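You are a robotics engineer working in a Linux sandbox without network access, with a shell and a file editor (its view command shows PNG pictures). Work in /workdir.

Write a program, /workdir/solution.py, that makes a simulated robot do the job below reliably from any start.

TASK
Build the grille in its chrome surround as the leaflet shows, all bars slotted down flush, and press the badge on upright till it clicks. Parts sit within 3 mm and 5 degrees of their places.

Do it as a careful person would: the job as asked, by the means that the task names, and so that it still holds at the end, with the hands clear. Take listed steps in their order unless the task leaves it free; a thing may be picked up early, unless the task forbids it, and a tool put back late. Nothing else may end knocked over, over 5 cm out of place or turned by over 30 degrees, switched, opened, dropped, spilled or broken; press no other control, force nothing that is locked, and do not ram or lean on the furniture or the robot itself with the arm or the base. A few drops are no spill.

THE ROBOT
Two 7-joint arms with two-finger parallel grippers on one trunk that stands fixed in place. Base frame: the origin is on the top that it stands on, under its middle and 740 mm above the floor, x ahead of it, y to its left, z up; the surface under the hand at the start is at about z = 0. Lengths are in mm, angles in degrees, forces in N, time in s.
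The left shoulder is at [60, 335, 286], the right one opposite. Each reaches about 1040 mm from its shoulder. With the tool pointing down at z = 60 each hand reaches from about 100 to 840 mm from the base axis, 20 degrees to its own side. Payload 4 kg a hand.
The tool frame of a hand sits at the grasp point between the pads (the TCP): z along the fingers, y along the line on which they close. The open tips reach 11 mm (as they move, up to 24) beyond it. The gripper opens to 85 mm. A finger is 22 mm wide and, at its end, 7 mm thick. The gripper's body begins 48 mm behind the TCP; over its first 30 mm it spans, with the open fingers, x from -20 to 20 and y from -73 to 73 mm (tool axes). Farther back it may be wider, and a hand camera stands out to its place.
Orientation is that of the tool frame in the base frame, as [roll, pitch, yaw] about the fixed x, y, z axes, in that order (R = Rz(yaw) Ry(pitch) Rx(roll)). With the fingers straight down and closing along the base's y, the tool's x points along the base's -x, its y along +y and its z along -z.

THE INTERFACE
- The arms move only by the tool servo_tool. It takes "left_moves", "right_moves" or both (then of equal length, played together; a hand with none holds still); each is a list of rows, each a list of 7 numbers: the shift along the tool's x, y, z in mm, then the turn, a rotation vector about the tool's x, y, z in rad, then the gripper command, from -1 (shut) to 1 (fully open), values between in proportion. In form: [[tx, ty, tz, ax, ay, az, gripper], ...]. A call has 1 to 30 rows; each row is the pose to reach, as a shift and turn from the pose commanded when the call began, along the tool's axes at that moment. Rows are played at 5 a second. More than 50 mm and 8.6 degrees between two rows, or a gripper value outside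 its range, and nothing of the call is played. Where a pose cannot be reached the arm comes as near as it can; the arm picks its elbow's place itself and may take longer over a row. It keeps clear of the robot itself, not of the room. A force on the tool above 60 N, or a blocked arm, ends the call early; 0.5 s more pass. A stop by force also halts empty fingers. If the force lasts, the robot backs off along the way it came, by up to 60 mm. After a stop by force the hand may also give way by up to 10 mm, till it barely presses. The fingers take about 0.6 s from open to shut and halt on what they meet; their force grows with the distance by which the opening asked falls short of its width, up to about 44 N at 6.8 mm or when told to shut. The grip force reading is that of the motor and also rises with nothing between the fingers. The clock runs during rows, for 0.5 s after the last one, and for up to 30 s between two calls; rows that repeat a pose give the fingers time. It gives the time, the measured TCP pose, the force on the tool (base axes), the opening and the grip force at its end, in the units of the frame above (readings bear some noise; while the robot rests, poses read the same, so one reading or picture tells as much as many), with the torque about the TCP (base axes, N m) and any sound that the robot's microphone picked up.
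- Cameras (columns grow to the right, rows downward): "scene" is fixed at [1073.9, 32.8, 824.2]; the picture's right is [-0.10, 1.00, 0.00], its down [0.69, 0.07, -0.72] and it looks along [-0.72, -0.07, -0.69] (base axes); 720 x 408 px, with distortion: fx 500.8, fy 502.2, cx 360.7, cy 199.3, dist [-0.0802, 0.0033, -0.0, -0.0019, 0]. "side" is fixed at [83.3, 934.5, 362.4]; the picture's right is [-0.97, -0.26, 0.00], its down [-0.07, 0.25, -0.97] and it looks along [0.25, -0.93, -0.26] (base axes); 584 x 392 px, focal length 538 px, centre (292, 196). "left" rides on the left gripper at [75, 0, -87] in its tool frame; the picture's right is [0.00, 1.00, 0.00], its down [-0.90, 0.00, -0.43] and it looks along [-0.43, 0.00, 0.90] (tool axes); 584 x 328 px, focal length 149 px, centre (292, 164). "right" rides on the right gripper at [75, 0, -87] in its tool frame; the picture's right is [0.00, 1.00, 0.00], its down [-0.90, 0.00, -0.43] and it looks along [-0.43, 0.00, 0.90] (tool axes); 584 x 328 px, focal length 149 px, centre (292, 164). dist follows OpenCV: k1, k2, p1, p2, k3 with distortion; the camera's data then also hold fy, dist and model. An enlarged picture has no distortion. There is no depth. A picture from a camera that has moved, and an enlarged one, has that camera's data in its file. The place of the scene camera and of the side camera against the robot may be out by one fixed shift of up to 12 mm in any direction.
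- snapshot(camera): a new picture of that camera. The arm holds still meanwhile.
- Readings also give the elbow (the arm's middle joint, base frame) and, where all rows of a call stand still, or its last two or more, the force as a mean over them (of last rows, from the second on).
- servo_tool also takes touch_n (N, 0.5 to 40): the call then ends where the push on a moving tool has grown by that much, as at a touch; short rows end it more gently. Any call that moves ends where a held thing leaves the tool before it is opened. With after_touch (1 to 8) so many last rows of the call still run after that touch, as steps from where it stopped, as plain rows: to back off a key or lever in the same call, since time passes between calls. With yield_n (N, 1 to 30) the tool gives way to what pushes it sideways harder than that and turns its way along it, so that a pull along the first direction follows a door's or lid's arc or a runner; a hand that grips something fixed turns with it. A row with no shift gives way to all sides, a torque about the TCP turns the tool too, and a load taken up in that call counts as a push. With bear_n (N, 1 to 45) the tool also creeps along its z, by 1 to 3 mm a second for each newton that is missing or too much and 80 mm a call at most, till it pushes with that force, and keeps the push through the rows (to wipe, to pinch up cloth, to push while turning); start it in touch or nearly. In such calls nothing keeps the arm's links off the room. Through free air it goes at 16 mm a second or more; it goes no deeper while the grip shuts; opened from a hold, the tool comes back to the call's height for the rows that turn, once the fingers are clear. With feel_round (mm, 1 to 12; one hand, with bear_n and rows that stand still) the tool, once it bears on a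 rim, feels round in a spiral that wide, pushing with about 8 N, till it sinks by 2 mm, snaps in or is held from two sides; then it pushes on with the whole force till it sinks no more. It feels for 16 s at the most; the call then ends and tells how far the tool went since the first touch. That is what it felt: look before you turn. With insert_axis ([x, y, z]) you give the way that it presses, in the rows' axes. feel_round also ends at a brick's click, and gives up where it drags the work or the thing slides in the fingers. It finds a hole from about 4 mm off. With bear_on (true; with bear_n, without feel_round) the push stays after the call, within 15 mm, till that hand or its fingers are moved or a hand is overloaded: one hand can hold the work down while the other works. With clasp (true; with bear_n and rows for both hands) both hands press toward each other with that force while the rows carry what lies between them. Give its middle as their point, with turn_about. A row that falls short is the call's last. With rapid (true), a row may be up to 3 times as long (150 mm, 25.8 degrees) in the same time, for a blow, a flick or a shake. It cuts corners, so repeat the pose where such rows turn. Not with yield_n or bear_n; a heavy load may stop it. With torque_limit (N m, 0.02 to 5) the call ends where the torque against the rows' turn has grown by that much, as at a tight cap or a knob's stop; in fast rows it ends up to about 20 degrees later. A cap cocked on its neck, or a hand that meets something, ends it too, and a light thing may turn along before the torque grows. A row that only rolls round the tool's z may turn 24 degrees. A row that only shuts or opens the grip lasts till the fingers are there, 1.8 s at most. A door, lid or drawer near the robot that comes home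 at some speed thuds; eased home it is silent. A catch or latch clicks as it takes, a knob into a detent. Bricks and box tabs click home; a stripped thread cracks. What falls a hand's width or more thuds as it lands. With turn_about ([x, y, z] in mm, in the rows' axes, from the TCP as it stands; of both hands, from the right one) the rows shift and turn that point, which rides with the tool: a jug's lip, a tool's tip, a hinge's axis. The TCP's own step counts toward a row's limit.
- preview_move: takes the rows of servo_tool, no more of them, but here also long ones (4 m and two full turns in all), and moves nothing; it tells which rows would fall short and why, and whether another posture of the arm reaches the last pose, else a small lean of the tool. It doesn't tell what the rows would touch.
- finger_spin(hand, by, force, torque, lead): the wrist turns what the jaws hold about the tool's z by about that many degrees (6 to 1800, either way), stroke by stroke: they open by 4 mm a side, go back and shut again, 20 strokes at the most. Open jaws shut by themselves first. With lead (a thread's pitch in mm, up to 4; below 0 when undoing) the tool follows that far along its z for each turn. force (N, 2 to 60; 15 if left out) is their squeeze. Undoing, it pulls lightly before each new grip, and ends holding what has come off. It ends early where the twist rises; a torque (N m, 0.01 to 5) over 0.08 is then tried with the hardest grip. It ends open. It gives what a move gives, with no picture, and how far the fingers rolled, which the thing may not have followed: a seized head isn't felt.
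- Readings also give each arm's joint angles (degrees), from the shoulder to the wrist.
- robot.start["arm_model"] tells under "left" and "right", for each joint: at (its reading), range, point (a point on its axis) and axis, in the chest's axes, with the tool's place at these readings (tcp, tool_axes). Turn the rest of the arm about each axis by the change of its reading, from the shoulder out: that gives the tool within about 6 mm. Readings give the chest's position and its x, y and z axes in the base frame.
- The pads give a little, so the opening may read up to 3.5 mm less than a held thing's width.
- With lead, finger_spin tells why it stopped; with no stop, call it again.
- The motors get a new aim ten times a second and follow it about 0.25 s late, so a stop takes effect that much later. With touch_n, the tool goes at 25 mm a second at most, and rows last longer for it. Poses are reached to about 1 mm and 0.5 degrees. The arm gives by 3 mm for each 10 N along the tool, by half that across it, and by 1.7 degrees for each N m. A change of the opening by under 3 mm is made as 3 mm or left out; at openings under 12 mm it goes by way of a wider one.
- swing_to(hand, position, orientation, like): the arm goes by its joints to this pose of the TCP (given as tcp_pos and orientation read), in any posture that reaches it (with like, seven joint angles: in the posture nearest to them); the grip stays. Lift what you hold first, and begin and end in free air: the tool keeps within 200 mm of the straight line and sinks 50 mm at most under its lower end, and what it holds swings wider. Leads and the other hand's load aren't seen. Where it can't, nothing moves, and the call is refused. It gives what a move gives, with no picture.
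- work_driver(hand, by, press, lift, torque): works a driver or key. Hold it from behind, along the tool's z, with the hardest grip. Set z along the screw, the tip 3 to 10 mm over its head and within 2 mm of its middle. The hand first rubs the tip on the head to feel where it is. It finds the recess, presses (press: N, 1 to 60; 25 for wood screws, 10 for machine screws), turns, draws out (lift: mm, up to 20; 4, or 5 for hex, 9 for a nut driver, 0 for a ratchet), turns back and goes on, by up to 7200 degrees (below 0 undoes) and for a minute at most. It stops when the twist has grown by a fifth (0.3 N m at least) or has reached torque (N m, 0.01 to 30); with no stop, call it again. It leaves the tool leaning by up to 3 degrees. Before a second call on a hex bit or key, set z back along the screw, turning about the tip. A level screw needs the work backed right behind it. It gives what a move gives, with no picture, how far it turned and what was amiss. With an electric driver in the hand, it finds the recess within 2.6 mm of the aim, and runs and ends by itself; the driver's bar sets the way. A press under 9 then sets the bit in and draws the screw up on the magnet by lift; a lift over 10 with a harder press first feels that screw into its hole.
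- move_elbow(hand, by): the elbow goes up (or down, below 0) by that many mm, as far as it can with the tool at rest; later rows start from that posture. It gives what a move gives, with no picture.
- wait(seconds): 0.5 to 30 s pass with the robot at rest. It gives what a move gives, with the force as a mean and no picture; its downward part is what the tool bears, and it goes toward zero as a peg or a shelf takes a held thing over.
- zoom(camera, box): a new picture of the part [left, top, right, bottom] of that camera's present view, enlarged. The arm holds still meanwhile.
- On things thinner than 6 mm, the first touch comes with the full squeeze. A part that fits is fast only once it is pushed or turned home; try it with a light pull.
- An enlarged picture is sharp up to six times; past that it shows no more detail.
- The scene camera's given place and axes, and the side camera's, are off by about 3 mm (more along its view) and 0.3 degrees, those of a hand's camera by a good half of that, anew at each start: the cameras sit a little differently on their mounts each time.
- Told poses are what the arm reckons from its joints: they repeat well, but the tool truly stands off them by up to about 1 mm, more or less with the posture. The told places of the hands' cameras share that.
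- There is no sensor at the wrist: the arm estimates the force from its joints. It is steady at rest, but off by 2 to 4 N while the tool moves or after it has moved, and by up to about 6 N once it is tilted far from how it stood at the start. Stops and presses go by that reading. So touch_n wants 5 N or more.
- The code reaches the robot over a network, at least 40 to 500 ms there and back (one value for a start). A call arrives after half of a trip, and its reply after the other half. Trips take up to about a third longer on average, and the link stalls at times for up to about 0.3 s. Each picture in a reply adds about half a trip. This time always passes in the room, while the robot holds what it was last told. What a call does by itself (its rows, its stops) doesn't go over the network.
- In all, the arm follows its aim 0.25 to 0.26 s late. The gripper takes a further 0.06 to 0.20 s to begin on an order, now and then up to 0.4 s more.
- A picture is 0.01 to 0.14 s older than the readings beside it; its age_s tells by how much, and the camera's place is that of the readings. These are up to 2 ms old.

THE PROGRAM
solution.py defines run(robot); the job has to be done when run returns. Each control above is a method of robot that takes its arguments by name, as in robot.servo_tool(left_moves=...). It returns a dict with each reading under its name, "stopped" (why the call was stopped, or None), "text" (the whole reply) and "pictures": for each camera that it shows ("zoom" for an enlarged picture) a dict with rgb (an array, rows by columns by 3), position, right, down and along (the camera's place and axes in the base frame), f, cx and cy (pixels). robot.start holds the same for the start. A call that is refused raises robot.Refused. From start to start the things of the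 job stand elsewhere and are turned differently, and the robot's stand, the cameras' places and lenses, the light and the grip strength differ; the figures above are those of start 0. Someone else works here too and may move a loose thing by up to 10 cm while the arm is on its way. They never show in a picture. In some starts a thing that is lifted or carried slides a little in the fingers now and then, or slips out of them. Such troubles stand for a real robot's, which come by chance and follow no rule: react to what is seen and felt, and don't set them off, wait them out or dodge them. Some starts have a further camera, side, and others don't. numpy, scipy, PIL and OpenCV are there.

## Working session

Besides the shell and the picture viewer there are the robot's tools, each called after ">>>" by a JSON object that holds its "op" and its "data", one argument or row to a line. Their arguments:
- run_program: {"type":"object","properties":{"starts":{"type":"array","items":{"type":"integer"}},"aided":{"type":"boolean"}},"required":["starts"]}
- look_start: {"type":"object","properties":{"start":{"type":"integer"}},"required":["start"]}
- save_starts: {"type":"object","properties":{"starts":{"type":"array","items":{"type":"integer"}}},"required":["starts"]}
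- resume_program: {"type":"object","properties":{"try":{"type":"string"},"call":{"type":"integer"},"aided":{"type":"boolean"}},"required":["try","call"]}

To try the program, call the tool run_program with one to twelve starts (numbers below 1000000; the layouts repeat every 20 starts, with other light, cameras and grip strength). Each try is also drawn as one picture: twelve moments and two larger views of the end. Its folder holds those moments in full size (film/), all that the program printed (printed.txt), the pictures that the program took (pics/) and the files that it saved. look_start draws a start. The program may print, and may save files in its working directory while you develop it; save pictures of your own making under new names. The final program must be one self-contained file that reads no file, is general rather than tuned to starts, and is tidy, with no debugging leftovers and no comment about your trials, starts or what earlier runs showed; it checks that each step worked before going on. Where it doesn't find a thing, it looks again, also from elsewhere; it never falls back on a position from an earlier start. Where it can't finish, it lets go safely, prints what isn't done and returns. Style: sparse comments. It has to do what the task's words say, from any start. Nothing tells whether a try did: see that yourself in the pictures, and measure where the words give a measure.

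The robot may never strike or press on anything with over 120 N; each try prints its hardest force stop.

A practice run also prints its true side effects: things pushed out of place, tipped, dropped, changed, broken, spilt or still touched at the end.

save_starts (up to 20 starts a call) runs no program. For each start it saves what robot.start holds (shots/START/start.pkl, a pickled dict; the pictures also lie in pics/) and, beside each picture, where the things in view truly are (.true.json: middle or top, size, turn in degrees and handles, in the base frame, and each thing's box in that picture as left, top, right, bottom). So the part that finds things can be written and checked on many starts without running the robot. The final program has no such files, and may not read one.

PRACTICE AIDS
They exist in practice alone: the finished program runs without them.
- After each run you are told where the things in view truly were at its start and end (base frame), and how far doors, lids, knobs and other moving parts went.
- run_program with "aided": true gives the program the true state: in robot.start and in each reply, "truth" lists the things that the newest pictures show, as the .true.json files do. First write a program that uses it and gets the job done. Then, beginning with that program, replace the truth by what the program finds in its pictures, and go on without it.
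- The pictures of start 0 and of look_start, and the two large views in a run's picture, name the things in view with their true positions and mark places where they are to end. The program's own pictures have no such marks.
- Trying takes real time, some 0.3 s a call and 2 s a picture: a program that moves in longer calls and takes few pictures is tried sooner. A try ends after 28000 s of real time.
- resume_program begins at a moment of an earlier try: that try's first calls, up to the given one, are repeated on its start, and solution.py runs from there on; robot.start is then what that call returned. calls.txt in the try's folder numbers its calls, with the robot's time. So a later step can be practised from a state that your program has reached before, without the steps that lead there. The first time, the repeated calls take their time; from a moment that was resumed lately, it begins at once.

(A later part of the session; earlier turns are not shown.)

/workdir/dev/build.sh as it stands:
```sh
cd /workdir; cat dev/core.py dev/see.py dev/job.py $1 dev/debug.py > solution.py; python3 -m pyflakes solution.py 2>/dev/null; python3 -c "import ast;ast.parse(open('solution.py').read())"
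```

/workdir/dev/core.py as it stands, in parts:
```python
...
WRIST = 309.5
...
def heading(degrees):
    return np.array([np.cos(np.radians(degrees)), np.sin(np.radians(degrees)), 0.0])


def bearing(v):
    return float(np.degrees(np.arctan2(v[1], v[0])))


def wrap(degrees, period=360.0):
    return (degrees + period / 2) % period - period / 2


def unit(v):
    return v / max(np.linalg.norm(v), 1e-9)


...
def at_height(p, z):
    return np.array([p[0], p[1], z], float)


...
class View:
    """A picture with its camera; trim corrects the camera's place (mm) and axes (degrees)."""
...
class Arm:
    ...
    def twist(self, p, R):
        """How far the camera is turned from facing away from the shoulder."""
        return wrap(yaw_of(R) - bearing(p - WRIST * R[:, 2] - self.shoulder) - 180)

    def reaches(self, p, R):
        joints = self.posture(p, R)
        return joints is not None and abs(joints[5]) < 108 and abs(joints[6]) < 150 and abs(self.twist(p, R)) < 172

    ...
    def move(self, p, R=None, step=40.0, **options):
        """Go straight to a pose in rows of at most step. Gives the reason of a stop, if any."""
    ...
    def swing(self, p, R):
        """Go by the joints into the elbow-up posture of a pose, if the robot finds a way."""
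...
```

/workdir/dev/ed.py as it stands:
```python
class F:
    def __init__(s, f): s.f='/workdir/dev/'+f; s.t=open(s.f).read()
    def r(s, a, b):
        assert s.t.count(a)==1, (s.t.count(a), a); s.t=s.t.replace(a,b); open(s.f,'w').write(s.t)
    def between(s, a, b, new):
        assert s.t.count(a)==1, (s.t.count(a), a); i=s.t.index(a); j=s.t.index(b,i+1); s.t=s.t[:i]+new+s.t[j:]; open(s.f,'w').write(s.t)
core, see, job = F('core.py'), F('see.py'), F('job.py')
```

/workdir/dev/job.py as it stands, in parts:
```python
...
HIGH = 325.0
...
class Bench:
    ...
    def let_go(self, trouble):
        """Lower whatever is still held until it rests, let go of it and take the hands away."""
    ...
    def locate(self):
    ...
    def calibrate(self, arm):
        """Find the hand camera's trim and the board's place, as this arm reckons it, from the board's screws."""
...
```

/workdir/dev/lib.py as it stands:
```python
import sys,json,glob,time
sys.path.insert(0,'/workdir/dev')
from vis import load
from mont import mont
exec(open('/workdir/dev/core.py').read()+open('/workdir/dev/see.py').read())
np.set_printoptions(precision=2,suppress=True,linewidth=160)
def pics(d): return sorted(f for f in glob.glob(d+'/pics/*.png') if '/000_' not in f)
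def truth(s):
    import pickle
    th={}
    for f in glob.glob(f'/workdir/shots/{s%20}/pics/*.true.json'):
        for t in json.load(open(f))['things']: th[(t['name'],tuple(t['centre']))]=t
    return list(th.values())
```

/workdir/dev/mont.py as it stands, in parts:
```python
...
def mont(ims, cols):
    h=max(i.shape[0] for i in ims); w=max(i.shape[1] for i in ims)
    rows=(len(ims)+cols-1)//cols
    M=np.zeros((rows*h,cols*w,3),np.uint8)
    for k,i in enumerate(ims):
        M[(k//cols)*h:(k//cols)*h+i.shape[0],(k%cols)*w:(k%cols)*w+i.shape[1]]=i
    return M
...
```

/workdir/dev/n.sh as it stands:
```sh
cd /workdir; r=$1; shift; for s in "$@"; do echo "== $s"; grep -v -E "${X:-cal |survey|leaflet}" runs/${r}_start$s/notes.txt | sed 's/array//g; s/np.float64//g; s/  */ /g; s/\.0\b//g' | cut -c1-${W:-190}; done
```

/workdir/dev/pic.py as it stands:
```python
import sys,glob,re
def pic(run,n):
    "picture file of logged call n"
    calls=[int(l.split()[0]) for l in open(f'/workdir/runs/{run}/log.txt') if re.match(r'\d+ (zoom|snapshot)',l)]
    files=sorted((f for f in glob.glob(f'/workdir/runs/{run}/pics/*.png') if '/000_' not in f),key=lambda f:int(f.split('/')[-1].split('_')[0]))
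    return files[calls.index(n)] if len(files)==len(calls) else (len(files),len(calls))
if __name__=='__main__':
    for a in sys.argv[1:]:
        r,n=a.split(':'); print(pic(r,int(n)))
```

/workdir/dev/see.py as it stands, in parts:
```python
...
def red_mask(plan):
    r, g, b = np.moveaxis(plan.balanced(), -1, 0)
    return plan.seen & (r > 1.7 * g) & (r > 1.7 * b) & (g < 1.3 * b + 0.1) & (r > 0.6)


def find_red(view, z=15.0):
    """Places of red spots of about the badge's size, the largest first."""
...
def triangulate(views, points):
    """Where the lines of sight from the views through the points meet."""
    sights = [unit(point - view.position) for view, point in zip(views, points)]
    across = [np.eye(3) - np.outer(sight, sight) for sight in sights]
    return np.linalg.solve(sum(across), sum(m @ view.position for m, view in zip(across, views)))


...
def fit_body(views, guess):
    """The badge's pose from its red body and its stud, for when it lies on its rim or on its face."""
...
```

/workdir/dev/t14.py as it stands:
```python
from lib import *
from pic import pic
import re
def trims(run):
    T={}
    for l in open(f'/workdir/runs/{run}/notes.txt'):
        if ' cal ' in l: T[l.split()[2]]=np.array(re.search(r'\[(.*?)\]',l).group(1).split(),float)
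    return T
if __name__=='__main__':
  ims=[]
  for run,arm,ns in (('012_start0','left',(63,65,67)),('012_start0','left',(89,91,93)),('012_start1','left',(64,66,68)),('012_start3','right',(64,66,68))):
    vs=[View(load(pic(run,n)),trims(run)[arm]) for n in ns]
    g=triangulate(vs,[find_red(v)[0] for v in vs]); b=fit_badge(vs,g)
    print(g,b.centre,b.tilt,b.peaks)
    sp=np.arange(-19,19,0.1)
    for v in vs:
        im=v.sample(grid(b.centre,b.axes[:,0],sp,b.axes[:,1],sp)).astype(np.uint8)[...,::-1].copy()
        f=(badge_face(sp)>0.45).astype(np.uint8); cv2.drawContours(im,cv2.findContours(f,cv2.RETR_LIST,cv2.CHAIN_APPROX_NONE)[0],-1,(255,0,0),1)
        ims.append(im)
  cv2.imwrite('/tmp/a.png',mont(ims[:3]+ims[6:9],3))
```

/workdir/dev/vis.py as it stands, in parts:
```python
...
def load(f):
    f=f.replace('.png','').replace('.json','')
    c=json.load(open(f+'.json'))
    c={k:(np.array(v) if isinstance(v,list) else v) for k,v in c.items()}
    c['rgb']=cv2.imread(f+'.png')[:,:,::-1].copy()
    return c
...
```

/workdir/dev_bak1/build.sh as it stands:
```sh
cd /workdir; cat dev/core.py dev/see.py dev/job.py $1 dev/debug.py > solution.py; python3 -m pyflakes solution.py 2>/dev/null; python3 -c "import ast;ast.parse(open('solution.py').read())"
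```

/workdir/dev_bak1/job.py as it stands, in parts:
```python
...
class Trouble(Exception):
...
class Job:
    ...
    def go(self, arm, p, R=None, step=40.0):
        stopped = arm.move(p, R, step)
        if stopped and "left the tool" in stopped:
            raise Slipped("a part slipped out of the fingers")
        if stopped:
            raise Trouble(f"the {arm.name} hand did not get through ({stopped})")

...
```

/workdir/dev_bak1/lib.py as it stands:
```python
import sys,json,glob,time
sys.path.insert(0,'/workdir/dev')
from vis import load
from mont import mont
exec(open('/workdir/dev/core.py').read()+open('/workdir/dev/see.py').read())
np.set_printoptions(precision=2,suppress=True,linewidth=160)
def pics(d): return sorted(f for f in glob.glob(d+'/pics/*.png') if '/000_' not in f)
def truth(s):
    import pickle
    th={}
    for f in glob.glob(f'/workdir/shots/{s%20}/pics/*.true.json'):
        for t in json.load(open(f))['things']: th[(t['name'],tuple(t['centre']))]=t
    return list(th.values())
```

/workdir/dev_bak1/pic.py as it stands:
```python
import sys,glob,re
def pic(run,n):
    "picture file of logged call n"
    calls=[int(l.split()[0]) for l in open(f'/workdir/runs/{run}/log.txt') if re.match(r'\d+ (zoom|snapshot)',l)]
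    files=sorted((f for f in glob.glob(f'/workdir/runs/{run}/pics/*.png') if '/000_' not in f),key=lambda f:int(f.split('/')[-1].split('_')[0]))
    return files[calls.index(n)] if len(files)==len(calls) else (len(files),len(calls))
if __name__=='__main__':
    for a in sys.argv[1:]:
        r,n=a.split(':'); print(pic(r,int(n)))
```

```bash
cd /workdir; X="cal |survey|leaflet|press|held|TROUBLE inj|reach \[ ?-?0" W=150 sh dev/n.sh 022 6 17 29
```

```text
== 6
#68 badge (([ 464.79, -109.07, 20.07]), 38.3, 116.9, -1) [([459, -109, 10], 130, 39)]
#68 hold ('right', ([3.49, 5.07, 9.41]), ([-0.32, 0. , -0.95]), -181, False)
#84 set down True [ 484.55 -329.5 23. ] [ 0.82 -0.04 0.3 ] [0.2 2.1 2.1]
#97 badge (([ 486.1 , -329.89, 23.43]), 0.8, 79.1, 170) [([487, -330, 11], 79, 0)]
#97 hold ('right', ([ 0. , -0. , 10.5]), ([-0., -0., -1.]), -120, True)
#107 DROPPED 1 [464. -21. 122.]
#119 badge (([ 478.65, -144.01, 0.34]), 179.7, -76.5, 104) [([479, -144, 11], 39, 180)]
#119 hold ('right', ([ -0. , -0. , -25.5]), ([-0., 0., -1.]), -161, False)
#141 meet [465. 0. 150.] False [ 0.38 0.3 -0.1 ] [ -5. 66. -9. 110. -88. 83. 41.] [-14. 68. -18. 110. -82. 74. 130.]
#152 set down True [493.2 162.06 23. ] [-0.46 -0.06 0.13] [ 0.7 -1.1 2.9]
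#164 badge (([493.03, 162.32, 23.25]), 0.6, 70.8, 161) [([494, 162, 11], 70, 0)]
#164 hold ('left', ([ 0. , -0. , 10.5]), ([-0., -0., -1.]), -179, True)
#174 DROPPED 1 [ 448. -143. 123.]
#187 badge (([524.25, -83.88, 0.84]), 179, -17.9, 162) [([525, -84, 11], 268, 180)]
#187 hold ('right', ([ -1.99, 2.41, -25.23]), ([ 0.17, -0. , -0.98]), -147, False)
#209 meet [465. 0. 150.] False [-0.51 0.47 0.55] [ -3. 59. -8. 120. -97. 76. 135.] [-11. 67. -14. 110. -84. 77. 40.]
#219 set down True [503.1 163.46 23. ] [0.24 0.2 0.35] [ 0.6 -0.4 4.1]
#232 badge (([502.64, 163.93, 23.33]), 0.3, 34, 150) [([503, 163, 11], 34, 0)]
#232 hold ('left', ([-0. , 0. , 10.5]), ([-0., -0., -1.]), -200, True)
#242 DROPPED 1 [455. 81. 123.]
#254 badge None [([468, -76, 11], 177, 180)]
#269 badge None [([468, -76, 11], 177, 180)]
#279 badge None [([468, -76, 11], 177, 180)]
#289 badge None [([468, -76, 11], 177, 180)]
#303 badge None [([468, -76, 11], 177, 180)]
#303 TROUBLE the badge was not found
#314 badge None [([468, -76, 11], 177, 180)]
#324 badge None [([468, -76, 11], 177, 180)]
#340 badge None [([468, -76, 11], 177, 180)]
#350 badge None [([468, -76, 11], 177, 180)]
#360 badge None [([468, -76, 11], 177, 180)]
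#374 badge (([461.56, -73.77, 4.73]), 162.5, -20.8, 159) [([468, -76, 11], 177, 180)]
#374 hold ('right', ([ -2.94, 1.07, -25.23]), ([-0.11, -0.1 , -0.99]), -182, False)
#399 badge None [([468, -77, 11], 187, 180)]
#409 badge None [([468, -77, 11], 187, 180)]
#419 badge None [([468, -77, 11], 187, 180)]
#431 badge (([467.61, -77.34, 0.51]), 179, -161.2, 19) [([468, -77, 11], 187, 180)]
#431 hold ('right', ([ -0. , -0. , -25.5]), ([-0., 0., -1.]), -171, False)
#452 meet [465. 0. 150.] False [-0.27 -0.23 0.2 ] [ -5. 66. -8. 110. -88. 83. 41.] [-14. 67. -18. 111. -83. 73. 130.]
#463 set down True [502.9 161.36 23. ] [-0.38 -0.1 -0.23] [ 0.5 -0.3 2.2]
#475 badge (([503.26, 161.02, 23.6 ]), 0.7, -87.2, -179) [([504, 160, 11], -87, 0)]
#475 hold ('left', ([ 0. , 0. , 10.5]), ([-0., 0., -1.]), -259, True)
#487 stud [-0.11 0.12 2.97]
#505 badge (([430.26, -50.06, 61.12]), 0.4, -0.4, -165) [([431, -50, 49], -1, 0)]
== 17
#70 badge (([ 461.22, -280.73, 20.55]), 37.7, -41, 51) [([457, -286, 10], -43, 38)]
#70 hold ('right', ([ 0.68, -14.77, 10.12]), ([ 0.02, 0. , -1. ]), -129, False)
#87 set down True [ 460.49 -382.15 20.8 ] [-0.48 0.34 0.4 ] [-1. 0.3 1.2]
#99 badge (([ 455.82, -389.96, 20.31]), 37.6, -90.7, -44) [([451, -385, 10], -78, 38)]
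#99 hold ('right', ([-4.73, -3.94, 9.41]), ([-0.32, 0. , -0.95]), -224, False)
#115 set down True [ 514.69 -420.85 23. ] [0.46 0.25 0.91] [-1.4 -1.2 0.3]
#127 badge (([ 515.19, -420.17, 23.45]), 0.4, -40.1, -134) [([515, -420, 11], -40, 0)]
#127 hold ('right', ([ 0. , 0. , 10.5]), ([-0., 0., -1.]), -194, True)
#137 DROPPED 1 [ 436. -155. 122.]
#148 badge (([ 538.09, -232.44, 22.13]), 90, -79.8, -80) [([536, -219, 18], 100, 90)]
#148 hold None
#157 drag [ 536.76 -225.06 32.13] [-17.68 17.68 0. ] [-17.36 18.26 1.37] [ 0.1 -0.1 1.9]
#169 badge (([ 527.99, -216.83, 20.81]), 37.7, -159.4, -90) [([528, -210, 10], 211, 38)]
#169 hold ('right', ([ 1.21, -14.73, 10.12]), ([ 0.09, -0.31, -0.95]), -246, False)
#178 reach [-1. -0.12 -0.05]
#185 set down True [ 467.39 -378.14 20.8 ] [ 0.51 -0.42 0.05] [-1.1 -2.1 0.6]
#197 badge (([ 467.83, -378.2 , 20.59]), 38.2, -93.9, 5) [([461, -378, 10], 261, 39)]
#197 hold ('right', ([ 1.76, -8.83, 8.09]), ([-0.15, 0. , -0.99]), -175, False)
#214 set down True [ 516.59 -429.74 23. ] [0.24 0.1 0.48] [ 0.3 -1.8 -1.1]
#227 badge (([ 517.33, -428.7 , 23.49]), 0.6, -56.6, -179) [([517, -428, 11], -57, 0)]
#227 hold ('right', ([ 0. , 0. , 10.5]), ([-0., 0., -1.]), -199, True)
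#237 DROPPED 1 [405. -81. 122.]
#253 badge (([381.35, -83.24, 16.56]), 178.8, 105.9, -74) [([381, -84, 27], -15, 180)]
#253 hold ('left', ([ -0. , -0. , -25.5]), ([ 0.01, 0.02, -1. ]), -204, False)
#277 meet [465.41 0. 150. ] False [-0.19 0.11 0.4 ] [ -5. 66. -9. 110. -88. 82. 41.] [-14. 68. -18. 110. -82. 74. 130.]
#288 set down True [ 474.49 -381.65 23. ] [ 0.1 -0.44 0.3 ] [-1.3 -1.1 -0.5]
#301 badge (([ 474.84, -382.47, 22.98]), 0.8, -98.7, 172) [([475, -382, 11], 261, 0)]
#301 hold ('right', ([-0. , 0. , 10.5]), ([-0., 0., -1.]), -218, True)
#311 DROPPED 1 [ 432. -106. 122.]
#325 badge (([493.22, -36.28, 20.43]), 37.6, -121.9, -20) [([487, -35, 10], 231, 38)]
#325 hold ('left', ([ 2.29, -8.7 , 8.09]), ([-0.15, -0. , -0.99]), -200, False)
#341 set down True [501.61 134.39 23. ] [ 0.51 -0.44 0.3 ] [1.5 0.6 0.9]
#354 badge (([503.77, 134.66, 23.41]), 0.7, -59.7, 170) [([504, 134, 11], -60, 0)]
#354 hold ('left', ([-0. , -0. , 10.5]), ([ 0., 0., -1.]), -250, True)
#366 stud [ 0.2 -0.21 3.11]
#385 badge (([ 431.44, -100.36, 62.42]), 0.4, 0.2, -170) [([431, -100, 50], 0, 0)]
#390 thumb [-0.42 0.45 -3.5 ] [-11.3 -10.8 44. ] snap
#403 badge (([431.24, -99.38, 61.06]), 0.3, 0.3, 151) [([431, -100, 49], 0, 0)]
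== 29grep: runs/022_start29/notes.txt: No such file or directory
```

```bash
cd /workdir; cut -c1-200 runs/022_start29/log.txt; cd dev; python3 - <<'E'
from t14 import *
ims=[cv2.imread(pic('022_start6',n)) for n in (250,252,254)]+[cv2.imread(pic('022_start17',n)) for n in (144,146,148)]
cv2.imwrite('/tmp/a.png',mont([i[:,130:454] for i in ims],3))
E
```

```text
1 servo 1.6 l p[457.4, 48.2, 364.8] o[-180.0, 0.0, -179.9] F[0.3, 0.0, -0.1] w85.2 g0.0 j[30, 25, -9, 65, 4, 91, 142]   
2 servo 3.3 r p[472.9, -338.3, 325.4] o[-180.0, 0.1, 179.9] F[-0.7, 0.0, 0.6] w85.2 g0.0 j[-47, 33, -78, 85, 32, 88, 150]   
3 servo 6.7 l p[416.6, 297.4, 364.7] o[180.0, -0.3, -84.8] F[-0.4, -0.6, 1.4] w85.2 g0.0 j[14, 6, 11, 90, -1, 84, 81]   
4 servo 10.2 l p[380.7, 519.9, 364.9] o[179.9, 0.0, -0.3] F[-0.8, -0.3, 0.6] w85.2 g0.1 j[-5, 8, 31, 88, -4, 85, 36]   
5 servo 11.8 l p[380.0, 520.3, 324.8] o[179.9, 0.0, -0.3] F[-0.2, 0.3, -1.0] w85.2 g0.1 j[-5, 9, 31, 94, -5, 78, 37]   
6 swing 14.1 l p[380.1, 520.7, 364.9] o[180.0, -0.1, -0.3] F[-0.4, 0.1, 0.3] w85.2 g0.1 j[-30, 8, 1, 87, 0, 85, 32] {'hand': 'left', 'position': [380.0, 520.0, 365.0], 'orientation': [180.0, 0.0, -1.2
7 servo 16.6 r p[446.2, -390.1, 324.1] o[179.9, 0.1, -128.9] F[-0.9, 0.3, 0.5] w85.2 g0.1 j[-49, 63, -121, 89, 59, 118, 176]   
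```

View /tmp/a.png

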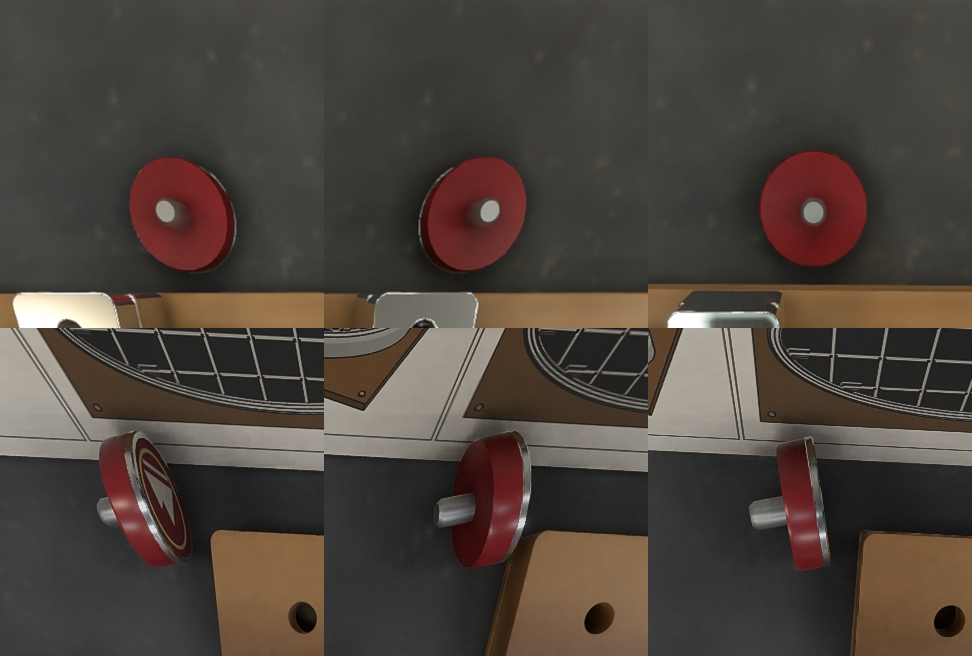

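```bash
cd /workdir/dev; python3 - <<'E'
from ed import *
see.r('''        red = np.argwhere(ndimage.binary_opening(red_mask(plan), iterations=2))[:, ::-1].astype(np.int32)
''','''        mask = ndimage.binary_opening(red_mask(plan), iterations=2)
        labels = ndimage.label(ndimage.binary_closing(mask, iterations=5))[0]
        red = np.argwhere(mask & (labels == np.bincount(labels[mask], minlength=1).argmax()))[:, ::-1].astype(np.int32)
''')
core.r('''        yaws = [bearing(p - WRIST * R[:, 2] - self.shoulder) + 180 + self.twist(p, R) for p, R in (start, goal)]
''','''        twists, wound = [self.twist(p0, R0), self.twist(p1, R1)], -self.side * self.joints[6]
        if abs(twists[0]) > 120 and np.allclose(R0, self.R, atol=0.1):
            twists[0] = wound + wrap(twists[0] - wound)
        if np.allclose(R0, R1, atol=0.1):
            twists[1] = twists[0] + wrap(twists[1] - twists[0])
        yaws = [bearing(p - WRIST * R[:, 2] - self.shoulder) + 180 + twist for (p, R), twist in zip((start, goal), twists)]
''')
job.between('''        if z > p[2] + 5:
            arm.go(at_height(p, z), R)''','''    def travel''','''        stopped, above = arm.move(at_height(p, z), R), at_height(p, z + 20)
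        wandered = stopped == SHORT or (not stopped and z > p[2] + 50 and abs(arm.joints[2]) > 25)
        if wandered and z > HIGH - 5 and arm.reaches(above, R):
            arm.swing(above, R)
        elif stopped:
            raise Trouble(f"the {arm.name} hand did not get across ({stopped})")
        if np.linalg.norm(arm.p - p) > 3:
            arm.go(p, R)

''')
core.r('stopped = stopped or "the arm fell short"','stopped = stopped or SHORT')
core.r('''REACH = (256.0, 715.0)
''','''REACH = (256.0, 715.0)
SHORT = "the arm fell short"
''')
job.r('''    def survey(self, arm):''','''    def prepare(self):
        """Find the board, calibrate both hands on it and list the bars."""
        for attempt in range(3):
            try:
                self.locate()
                for arm in (self.right, self.left):
                    self.calibrate(arm)
                    self.survey(arm)
                return
            except Trouble as trouble:
                if attempt == 2:
                    raise
                self.let_go(trouble)

    def survey(self, arm):''')
job.r('''        bench.locate()
        for arm in (bench.right, bench.left):
            bench.calibrate(arm)
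            bench.survey(arm)
''','''        bench.prepare()
''')
E
cat > t20.py <<'E'
from t14 import *
for run,arm,ns in (('022_start6','right',(254,252,250)),('022_start6','right',(374,372,370)),('022_start6','right',(119,117,115)),('022_start17','right',(148,146,144))):
    vs=[View(load(pic(run,n)),trims(run)[arm]) for n in ns]
    g=triangulate(vs,[find_red(v)[0] for v in vs]); b=fit_body(vs,g)
    print(g,b and (b.centre,round(b.tilt,1),round(bearing(b.normal))))
E
python3 t20.py; sed -n '/    def glide/,/    def ease/p' job.py
```

```text
[467.49 -75.1    8.82] (array([467.01, -75.54,   0.39]), 179.7, 106)
[468.   -75.08   8.99] (array([467.08, -76.11,   1.02]), 179.1, -60)
[ 479.34 -143.7     9.3 ] (array([ 478.37, -144.04,    0.66]), 179.2, -176)
[ 537.63 -223.6    21.18] (array([ 537.18, -231.23,   26.47]), 90.0, -80)
    def glide(self, arm, p, R):
        """Take the empty hand to a pose: up, across and down, over the leaflet if need be."""
        for z in (max(arm.p[2], p[2], 110), max(arm.p[2], p[2], HIGH)):
            if self.board and self.path_clearance(arm, [(at_height(arm.p, z), arm.R), (at_height(p, z), R)]) > 30:
                break
        if z > arm.p[2] + 5:
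            arm.go(at_height(arm.aim, z))
        stopped, above = arm.move(at_height(p, z), R), at_height(p, z + 20)
        wandered = stopped == SHORT or (not stopped and z > p[2] + 50 and abs(arm.joints[2]) > 25)
        if wandered and z > HIGH - 5 and arm.reaches(above, R):
            arm.swing(above, R)
        elif stopped:
            raise Trouble(f"the {arm.name} hand did not get across ({stopped})")
        if np.linalg.norm(arm.p - p) > 3:
            arm.go(p, R)

    def travel(self, arm, p, R=AHEAD):
        """The same, with the other arm out of the way."""
        if self.other(arm) in self.working:
            self.park(self.other(arm))
        self.working = [arm]
        self.glide(arm, p, R)

    def park(self, arm):
        p = np.array([380, 520 * arm.side, HIGH])
        self.glide(arm, p, AHEAD)
        self.working = [other for other in self.working if other is not arm]
        if np.abs(arm.joints[[2, 4]]).max() > 20:
            arm.swing(p + 40 * Z, AHEAD)

    def ease(self, arm):
```

```bash
cd /workdir/dev; python3 - <<'E'
from ed import *
see.r('''        axis = heading(angle + 90 * (first > second))
''','''        axis, sight = heading(angle + 90 * (first > second)), unit(middle - views[0].position)
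        middle = middle + 6 * sight  # only the upper half of the rim shows red
''')
E
cat > sum.sh <<'E'
cd /workdir; r=$1; shift
for s in "$@"; do f=runs/${r}_start$s; echo "== $s $(grep -c . $f/notes.txt) $(grep -c 'passed its limit' $f/log.txt) $(grep -o 'leant[^]]*' $f/log.txt | head -1)"
grep -v -E "cal |survey|leaflet|hover (0|1\.[0-4])| bar .*array|looks \[|^#[0-9]+ +\[|press|held|reach \[ ?-?0|stud|set down True" $f/notes.txt | sed 's/array//g; s/np.float64//g; s/  */ /g; s/\.0\b//g' | grep -v -E "${X:-zzz}" | cut -c1-${W:-130}; done
E
sh build.sh; cp -r /workdir/dev /workdir/dev_bak2
```

```text
(no output)
```

>>> {"op": "run_program", "data": {
  "starts": [29,20,21,22,24,25,27,28],
  "aided": true
}}

```text
start 29: the program ran to its end; ended at 18 s after 8 calls; force stops 0; side effects: none; picture: runs/023_start29/film.png
truly, at the start (base frame, mm): long grille bar middle [381.0, -368.0, 20.0], turned 15.0 degrees; long grille bar middle [390.0, -400.0, 20.0], turned 15.0 degrees; long grille bar middle [398.0, -432.0, 20.0], turned 15.0 degrees; long grille bar middle [407.0, -464.0, 20.0], turned 15.0 degrees; grille cross bar middle [275.0, 323.0, 20.0], turned -6.0 degrees; grille cross bar middle [271.0, 290.0, 20.0], turned -6.0 degrees; grille cross bar middle [268.0, 257.0, 20.0], turned -6.0 degrees; grille cross bar middle [264.0, 224.0, 20.0], turned -6.0 degrees; grille cross bar middle [441.0, 348.0, 20.0], turned 31.0 degrees; grille cross bar middle [458.0, 320.0, 20.0], turned 31.0 degrees; grille cross bar middle [475.0, 291.0, 20.0], turned 31.0 degrees; grille cross bar middle [492.0, 263.0, 20.0], turned 31.0 degrees; grille badge middle [318.0, -291.0, 10.0], turned 27.0 degrees; grille leaflet middle [599.0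, -37.0, 133.0], turned -91.0 degrees; drilled block middle [455.0, -220.0, 9.0], turned -90.0 degrees; slotted block middle [394.0, -416.0, 9.0], turned 15.0 degrees
truly, at the end (base frame, mm): long grille bar middle [381.0, -368.0, 20.0], turned 15.0 degrees; long grille bar middle [390.0, -400.0, 20.0], turned 15.0 degrees; long grille bar middle [398.0, -432.0, 20.0], turned 15.0 degrees; long grille bar middle [407.0, -464.0, 20.0], turned 15.0 degrees; grille cross bar middle [275.0, 323.0, 20.0], turned -6.0 degrees; grille cross bar middle [271.0, 290.0, 20.0], turned -6.0 degrees; grille cross bar middle [268.0, 257.0, 20.0], turned -6.0 degrees; grille cross bar middle [264.0, 224.0, 20.0], turned -6.0 degrees; grille cross bar middle [441.0, 348.0, 20.0], turned 31.0 degrees; grille cross bar middle [458.0, 320.0, 20.0], turned 31.0 degrees; grille cross bar middle [475.0, 291.0, 20.0], turned 31.0 degrees; grille cross bar middle [492.0, 263.0, 20.0], turned 31.0 degrees; grille badge middle [318.0, -291.0, 10.0], turned 27.0 degrees; slotted block middle [394.0, -416.0, 9.0], turned 15.0 degrees; drilled block middle [455.0, -220.0, 9.0], turned -90.0 degrees; slotted block middle [467.0, 305.0, 9.0], turned 31.0 degrees
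Trouble: row 1 steps farther than a row can; nothing moved
Not done: 0 of 12 bars are in, and the badge is not rightly on.

start 20: the program ran to its end; ended at 815 s after 419 calls; force stops 0; side effects: none; picture: runs/023_start20/film.png
truly, at the start (base frame, mm): long grille bar middle [461.0, -306.0, 20.0], turned 0.0 degrees; long grille bar middle [461.0, -339.0, 20.0], turned 0.0 degrees; long grille bar middle [461.0, -372.0, 20.0], turned 0.0 degrees; long grille bar middle [461.0, -405.0, 20.0], turned 0.0 degrees; grille cross bar middle [257.0, 369.0, 20.0], turned -20.0 degrees; grille cross bar middle [246.0, 338.0, 20.0], turned -20.0 degrees; grille cross bar middle [234.0, 307.0, 20.0], turned -20.0 degrees; grille cross bar middle [223.0, 276.0, 20.0], turned -20.0 degrees; grille cross bar middle [522.0, 347.0, 20.0], turned 12.0 degrees; grille cross bar middle [528.0, 315.0, 20.0], turned 12.0 degrees; grille cross bar middle [535.0, 282.0, 20.0], turned 12.0 degrees; grille cross bar middle [542.0, 250.0, 20.0], turned 12.0 degrees; grille badge middle [498.0, 109.0, 11.0], turned -145.0 degrees; slotted block middle [532.0, 299.0, 9.0], turned 12.0 degrees; grille leaflet middle [646.0, -3.0, 133.0], turned -89.0 degrees; drilled block middle [505.0, -170.0, 9.0], turned -90.0 degrees
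truly, at the end (base frame, mm): long grille bar middle [281.0, -1.0, 28.0], turned 90.0 degrees; long grille bar middle [317.0, -1.0, 28.0], turned 90.0 degrees; long grille bar middle [389.0, 0.0, 28.0], turned 90.0 degrees; long grille bar middle [353.0, -1.0, 28.0], turned 90.0 degrees; grille cross bar middle [335.0, 66.0, 28.0], turned 0.0 degrees; grille cross bar middle [336.0, 154.0, 28.0], turned 0.0 degrees; grille cross bar middle [335.0, 22.0, 28.0], turned 0.0 degrees; grille cross bar middle [335.0, 110.0, 28.0], turned 0.0 degrees; grille cross bar middle [336.0, -111.0, 28.0], turned 0.0 degrees; grille cross bar middle [336.0, -22.0, 28.0], turned 0.0 degrees; grille cross bar middle [336.0, -155.0, 28.0], turned 0.0 degrees; grille cross bar middle [336.0, -66.0, 28.0], turned 0.0 degrees; grille badge middle [431.0, 0.0, 49.0], turned -90.0 degrees; slotted block middle [461.0, -355.0, 9.0], turned 0.0 degrees; grille leaflet middle [646.0, -3.0, 133.0], turned -89.0 degrees; drilled block middle [505.0, -170.0, 9.0], turned -90.0 degrees
Done: all bars are down and the badge has clicked on.

start 21: the program ran to its end; ended at 1122 s after 590 calls; force stops 0; side effects: none; picture: runs/023_start21/film.png
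truly, at the start (base frame, mm): long grille bar middle [307.0, -389.0, 20.0], turned 16.0 degrees; long grille bar middle [316.0, -420.0, 20.0], turned 16.0 degrees; long grille bar middle [324.0, -452.0, 20.0], turned 16.0 degrees; long grille bar middle [333.0, -484.0, 20.0], turned 16.0 degrees; grille cross bar middle [237.0, 349.0, 20.0], turned 7.0 degrees; grille cross bar middle [241.0, 316.0, 20.0], turned 7.0 degrees; grille cross bar middle [245.0, 283.0, 20.0], turned 7.0 degrees; grille cross bar middle [249.0, 250.0, 20.0], turned 7.0 degrees; grille cross bar middle [490.0, 329.0, 20.0], turned -27.0 degrees; grille cross bar middle [475.0, 300.0, 20.0], turned -27.0 degrees; grille cross bar middle [460.0, 271.0, 20.0], turned -27.0 degrees; grille cross bar middle [445.0, 241.0, 20.0], turned -27.0 degrees; grille badge middle [409.0, -3.0, 10.0], turned -107.0 degrees; drilled block middle [455.0, -220.0, 9.0], turned -90.0 degrees; grille leaflet middle [598.0, -28.0, 133.0], turned -90.0 degrees; slotted block middle [320.0, -436.0, 9.0], turned 16.0 degrees
truly, at the end (base frame, mm): long grille bar middle [231.0, -51.0, 28.0], turned 90.0 degrees; long grille bar middle [267.0, -51.0, 28.0], turned 90.0 degrees; long grille bar middle [339.0, -51.0, 28.0], turned 90.0 degrees; long grille bar middle [303.0, -51.0, 28.0], turned 90.0 degrees; grille cross bar middle [285.0, 15.0, 28.0], turned 0.0 degrees; grille cross bar middle [285.0, 103.0, 28.0], turned 0.0 degrees; grille cross bar middle [285.0, -29.0, 28.0], turned 0.0 degrees; grille cross bar middle [286.0, 59.0, 28.0], turned 0.0 degrees; grille cross bar middle [285.0, -161.0, 28.0], turned 0.0 degrees; grille cross bar middle [285.0, -73.0, 28.0], turned 0.0 degrees; grille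 cross bar middle [285.0, -206.0, 28.0], turned 0.0 degrees; grille cross bar middle [285.0, -117.0, 28.0], turned 0.0 degrees; grille badge middle [381.0, -50.0, 49.0], turned -90.0 degrees; slotted block middle [320.0, -436.0, 9.0], turned 16.0 degrees; grille leaflet middle [598.0, -28.0, 133.0], turned -90.0 degrees; drilled block middle [455.0, -220.0, 9.0], turned -90.0 degrees
Trouble: no place was found to set a part down
Trouble: no place was found to set a part down
Trouble: no place was found to set a part down
Trouble: no place was found to set a part down
Trouble: no place was found to set a part down
Done: all bars are down and the badge has clicked on.

start 22: the program ran to its end; ended at 898 s after 436 calls; force stops 0; side effects: none; picture: runs/023_start22/film.png
truly, at the start (base frame, mm): long grille bar middle [409.0, -430.0, 20.0], turned -5.0 degrees; long grille bar middle [407.0, -462.0, 20.0], turned -5.0 degrees; long grille bar middle [404.0, -495.0, 20.0], turned -5.0 degrees; long grille bar middle [401.0, -528.0, 20.0], turned -5.0 degrees; grille cross bar middle [185.0, 272.0, 20.0], turned 30.0 degrees; grille cross bar middle [202.0, 244.0, 20.0], turned 30.0 degrees; grille cross bar middle [218.0, 215.0, 20.0], turned 30.0 degrees; grille cross bar middle [235.0, 186.0, 20.0], turned 30.0 degrees; grille cross bar middle [444.0, 302.0, 20.0], turned -34.0 degrees; grille cross bar middle [426.0, 274.0, 20.0], turned -34.0 degrees; grille cross bar middle [408.0, 247.0, 20.0], turned -34.0 degrees; grille cross bar middle [389.0, 219.0, 20.0], turned -34.0 degrees; grille badge middle [469.0, -55.0, 11.0], turned 180.0 degrees; slotted block middle [405.0, -479.0, 9.0], turned -5.0 degrees; grille leaflet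 middle [646.0, -156.0, 133.0], turned -90.0 degrees; drilled block middle [505.0, -270.0, 9.0], turned -90.0 degrees
truly, at the end (base frame, mm): long grille bar middle [389.0, -101.0, 28.0], turned 90.0 degrees; long grille bar middle [353.0, -101.0, 28.0], turned 90.0 degrees; long grille bar middle [281.0, -101.0, 28.0], turned 90.0 degrees; long grille bar middle [317.0, -101.0, 28.0], turned 90.0 degrees; grille cross bar middle [335.0, -35.0, 28.0], turned 0.0 degrees; grille cross bar middle [336.0, 53.0, 28.0], turned 0.0 degrees; grille cross bar middle [335.0, -79.0, 28.0], turned 0.0 degrees; grille cross bar middle [336.0, 9.0, 28.0], turned 0.0 degrees; grille cross bar middle [336.0, -211.0, 28.0], turned 0.0 degrees; grille cross bar middle [335.0, -123.0, 28.0], turned 0.0 degrees; grille cross bar middle [335.0, -256.0, 28.0], turned 0.0 degrees; grille cross bar middle [335.0, -167.0, 28.0], turned 0.0 degrees; grille badge middle [431.0, -100.0, 49.0], turned -90.0 degrees; slotted block middle [405.0, -479.0, 9.0], turned -5.0 degrees; grille leaflet middle [646.0, -156.0, 133.0], turned -90.0 degrees; drilled block middle [505.0, -270.0, 9.0], turned -90.0 degrees
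Done: all bars are down and the badge has clicked on.

start 24: the program ran to its end; ended at 1894 s after 1010 calls; force stops 0; side effects: none; picture: runs/023_start24/film.png
truly, at the start (base frame, mm): long grille bar middle [368.0, -329.0, 20.0], turned 22.0 degrees; long grille bar middle [380.0, -360.0, 20.0], turned 22.0 degrees; long grille bar middle [392.0, -390.0, 20.0], turned 22.0 degrees; long grille bar middle [405.0, -421.0, 20.0], turned 22.0 degrees; grille cross bar middle [227.0, 392.0, 20.0], turned 27.0 degrees; grille cross bar middle [242.0, 363.0, 20.0], turned 27.0 degrees; grille cross bar middle [257.0, 334.0, 20.0], turned 27.0 degrees; grille cross bar middle [272.0, 304.0, 20.0], turned 27.0 degrees; grille cross bar middle [505.0, 407.0, 20.0], turned -29.0 degrees; grille cross bar middle [489.0, 378.0, 20.0], turned -29.0 degrees; grille cross bar middle [472.0, 349.0, 20.0], turned -29.0 degrees; grille cross bar middle [456.0, 321.0, 20.0], turned -29.0 degrees; grille badge middle [474.0, -114.0, 10.0], turned 48.0 degrees; drilled block middle [506.0, -134.0, 9.0], turned -96.0 degrees; slotted block middle [386.0, -375.0, 9.0], turned 22.0 degrees; grille leaflet middle [655.0, -19.0, 133.0], turned -88.0 degrees
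truly, at the end (base frame, mm): long grille bar middle [281.0, -1.0, 28.0], turned 90.0 degrees; long grille bar middle [317.0, -1.0, 28.0], turned 90.0 degrees; long grille bar middle [389.0, -1.0, 28.0], turned 90.0 degrees; long grille bar middle [353.0, -1.0, 28.0], turned 90.0 degrees; grille cross bar middle [335.0, 65.0, 28.0], turned 0.0 degrees; grille cross bar middle [336.0, 153.0, 28.0], turned 0.0 degrees; grille cross bar middle [335.0, 21.0, 28.0], turned 0.0 degrees; grille cross bar middle [336.0, 109.0, 28.0], turned 0.0 degrees; grille cross bar middle [335.0, -111.0, 28.0], turned 0.0 degrees; grille cross bar middle [335.0, -23.0, 28.0], turned 0.0 degrees; grille cross bar middle [335.0, -155.0, 28.0], turned 0.0 degrees; grille cross bar middle [335.0, -67.0, 28.0], turned 0.0 degrees; grille badge middle [431.0, 0.0, 49.0], turned -90.0 degrees; slotted block middle [386.0, -375.0, 9.0], turned 22.0 degrees; drilled block middle [506.0, -134.0, 9.0], turned -96.0 degrees; grille leaflet middle [655.0, -19.0, 133.0], turned -88.0 degrees
Trouble: a 157 mm bar was not found
Trouble: a 157 mm bar was not found
Trouble: the right hand did not get across (the arm fell short)
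Done: all bars are down and the badge has clicked on.

start 25: the program ran to its end; ended at 973 s after 473 calls; force stops 0; side effects: none; picture: runs/023_start25/film.png
truly, at the start (base frame, mm): long grille bar middle [532.0, -221.0, 20.0], turned 1.0 degrees; long grille bar middle [532.0, -254.0, 20.0], turned 1.0 degrees; long grille bar middle [533.0, -287.0, 20.0], turned 1.0 degrees; long grille bar middle [533.0, -320.0, 20.0], turned 1.0 degrees; grille cross bar middle [283.0, 469.0, 20.0], turned 24.0 degrees; grille cross bar middle [297.0, 438.0, 20.0], turned 24.0 degrees; grille cross bar middle [310.0, 408.0, 20.0], turned 24.0 degrees; grille cross bar middle [323.0, 378.0, 20.0], turned 24.0 degrees; grille cross bar middle [507.0, 463.0, 20.0], turned -8.0 degrees; grille cross bar middle [502.0, 430.0, 20.0], turned -8.0 degrees; grille cross bar middle [498.0, 397.0, 20.0], turned -8.0 degrees; grille cross bar middle [493.0, 364.0, 20.0], turned -8.0 degrees; grille badge middle [492.0, -35.0, 11.0], turned 22.0 degrees; slotted block middle [500.0, 413.0, 9.0], turned -8.0 degrees; slotted block middle [303.0, 423.0, 9.0], turned 24.0 degrees; drilled block middle [505.0, -120.0, 9.0], turned -90.0 degrees
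truly, at the end (base frame, mm): long grille bar middle [281.0, 50.0, 28.0], turned 90.0 degrees; long grille bar middle [317.0, 49.0, 28.0], turned 90.0 degrees; long grille bar middle [389.0, 50.0, 28.0], turned 90.0 degrees; long grille bar middle [353.0, 50.0, 28.0], turned 90.0 degrees; grille cross bar middle [335.0, 116.0, 28.0], turned 0.0 degrees; grille cross bar middle [335.0, 204.0, 28.0], turned 0.0 degrees; grille cross bar middle [335.0, 72.0, 28.0], turned 0.0 degrees; grille cross bar middle [335.0, 160.0, 28.0], turned 0.0 degrees; grille cross bar middle [335.0, -60.0, 28.0], turned 0.0 degrees; grille cross bar middle [335.0, 28.0, 28.0], turned 0.0 degrees; grille cross bar middle [334.0, -105.0, 28.0], turned 0.0 degrees; grille cross bar middle [335.0, -16.0, 28.0], turned 0.0 degrees; grille badge middle [431.0, 50.0, 49.0], turned -91.0 degrees; grille leaflet middle [651.0, 58.0, 133.0], turned -93.0 degrees; drilled block middle [505.0, -120.0, 9.0], turned -90.0 degrees; slotted block middle [533.0, -270.0, 9.0], turned 1.0 degrees
Trouble: a part slipped out of the fingers
Trouble: the left hand did not get across (the arm fell short)
Done: all bars are down and the badge has clicked on.

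start 27: the program ran to its end; ended at 983 s after 467 calls; force stops 0; side effects: none; picture: runs/023_start27/film.png
truly, at the start (base frame, mm): long grille bar middle [420.0, -358.0, 20.0], turned 6.0 degrees; long grille bar middle [424.0, -391.0, 20.0], turned 6.0 degrees; long grille bar middle [427.0, -424.0, 20.0], turned 6.0 degrees; long grille bar middle [431.0, -457.0, 20.0], turned 6.0 degrees; grille cross bar middle [275.0, 275.0, 20.0], turned 16.0 degrees; grille cross bar middle [284.0, 243.0, 20.0], turned 16.0 degrees; grille cross bar middle [293.0, 211.0, 20.0], turned 16.0 degrees; grille cross bar middle [302.0, 180.0, 20.0], turned 16.0 degrees; grille cross bar middle [510.0, 302.0, 20.0], turned 24.0 degrees; grille cross bar middle [524.0, 271.0, 20.0], turned 24.0 degrees; grille cross bar middle [538.0, 241.0, 20.0], turned 24.0 degrees; grille cross bar middle [551.0, 211.0, 20.0], turned 24.0 degrees; grille badge middle [510.0, 42.0, 11.0], turned 77.0 degrees; drilled block middle [505.0, -270.0, 9.0], turned -90.0 degrees; slotted block middle [425.0, -407.0, 9.0], turned 6.0 degrees; grille leaflet middle [657.0, -112.0, 133.0], turned -89.0 degrees
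truly, at the end (base frame, mm): long grille bar middle [281.0, -101.0, 28.0], turned 90.0 degrees; long grille bar middle [317.0, -101.0, 28.0], turned 90.0 degrees; long grille bar middle [389.0, -101.0, 28.0], turned 90.0 degrees; long grille bar middle [353.0, -101.0, 28.0], turned 90.0 degrees; grille cross bar middle [336.0, -35.0, 28.0], turned 0.0 degrees; grille cross bar middle [336.0, 53.0, 28.0], turned 0.0 degrees; grille cross bar middle [335.0, -79.0, 28.0], turned 0.0 degrees; grille cross bar middle [336.0, 9.0, 28.0], turned 0.0 degrees; grille cross bar middle [335.0, -211.0, 28.0], turned 0.0 degrees; grille cross bar middle [335.0, -123.0, 28.0], turned 0.0 degrees; grille cross bar middle [335.0, -255.0, 28.0], turned 0.0 degrees; grille cross bar middle [335.0, -167.0, 28.0], turned 0.0 degrees; grille badge middle [431.0, -100.0, 49.0], turned -87.0 degrees; slotted block middle [425.0, -407.0, 9.0], turned 6.0 degrees; grille leaflet middle [657.0, -112.0, 133.0], turned -89.0 degrees; drilled block middle [505.0, -270.0, 9.0], turned -90.0 degrees
Done: all bars are down and the badge has clicked on.

start 28: the program ran to its end; ended at 747 s after 413 calls; force stops 0; side effects: none; picture: runs/023_start28/film.png
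truly, at the start (base frame, mm): long grille bar middle [469.0, -383.0, 20.0], turned 20.0 degrees; long grille bar middle [480.0, -414.0, 20.0], turned 20.0 degrees; long grille bar middle [492.0, -445.0, 20.0], turned 20.0 degrees; long grille bar middle [503.0, -477.0, 20.0], turned 20.0 degrees; grille cross bar middle [309.0, 268.0, 20.0], turned -10.0 degrees; grille cross bar middle [303.0, 236.0, 20.0], turned -10.0 degrees; grille cross bar middle [298.0, 203.0, 20.0], turned -10.0 degrees; grille cross bar middle [292.0, 171.0, 20.0], turned -10.0 degrees; grille cross bar middle [510.0, 261.0, 20.0], turned -8.0 degrees; grille cross bar middle [506.0, 228.0, 20.0], turned -8.0 degrees; grille cross bar middle [501.0, 195.0, 20.0], turned -8.0 degrees; grille cross bar middle [496.0, 163.0, 20.0], turned -8.0 degrees; grille badge middle [509.0, -176.0, 11.0], turned 82.0 degrees; grille leaflet middle [655.0, -89.0, 133.0], turned -90.0 degrees; drilled block middle [505.0, -270.0, 9.0], turned -90.0 degrees; slotted block middle [486.0, -430.0, 9.0], turned 20.0 degrees
truly, at the end (base frame, mm): long grille bar middle [281.0, -100.0, 28.0], turned 90.0 degrees; long grille bar middle [317.0, -100.0, 28.0], turned 90.0 degrees; long grille bar middle [389.0, -100.0, 28.0], turned 90.0 degrees; long grille bar middle [353.0, -100.0, 28.0], turned 90.0 degrees; grille cross bar middle [336.0, -34.0, 28.0], turned 0.0 degrees; grille cross bar middle [335.0, 54.0, 28.0], turned 0.0 degrees; grille cross bar middle [336.0, -78.0, 28.0], turned 0.0 degrees; grille cross bar middle [335.0, 10.0, 28.0], turned 0.0 degrees; grille cross bar middle [336.0, -210.0, 28.0], turned 0.0 degrees; grille cross bar middle [335.0, -122.0, 28.0], turned 0.0 degrees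; grille cross bar middle [335.0, -254.0, 28.0], turned 0.0 degrees; grille cross bar middle [336.0, -166.0, 28.0], turned 0.0 degrees; grille badge middle [431.0, -100.0, 49.0], turned -90.0 degrees; slotted block middle [486.0, -430.0, 9.0], turned 19.0 degrees; grille leaflet middle [655.0, -89.0, 133.0], turned -90.0 degrees; drilled block middle [505.0, -270.0, 9.0], turned -90.0 degrees
Done: all bars are down and the badge has clicked on.
```

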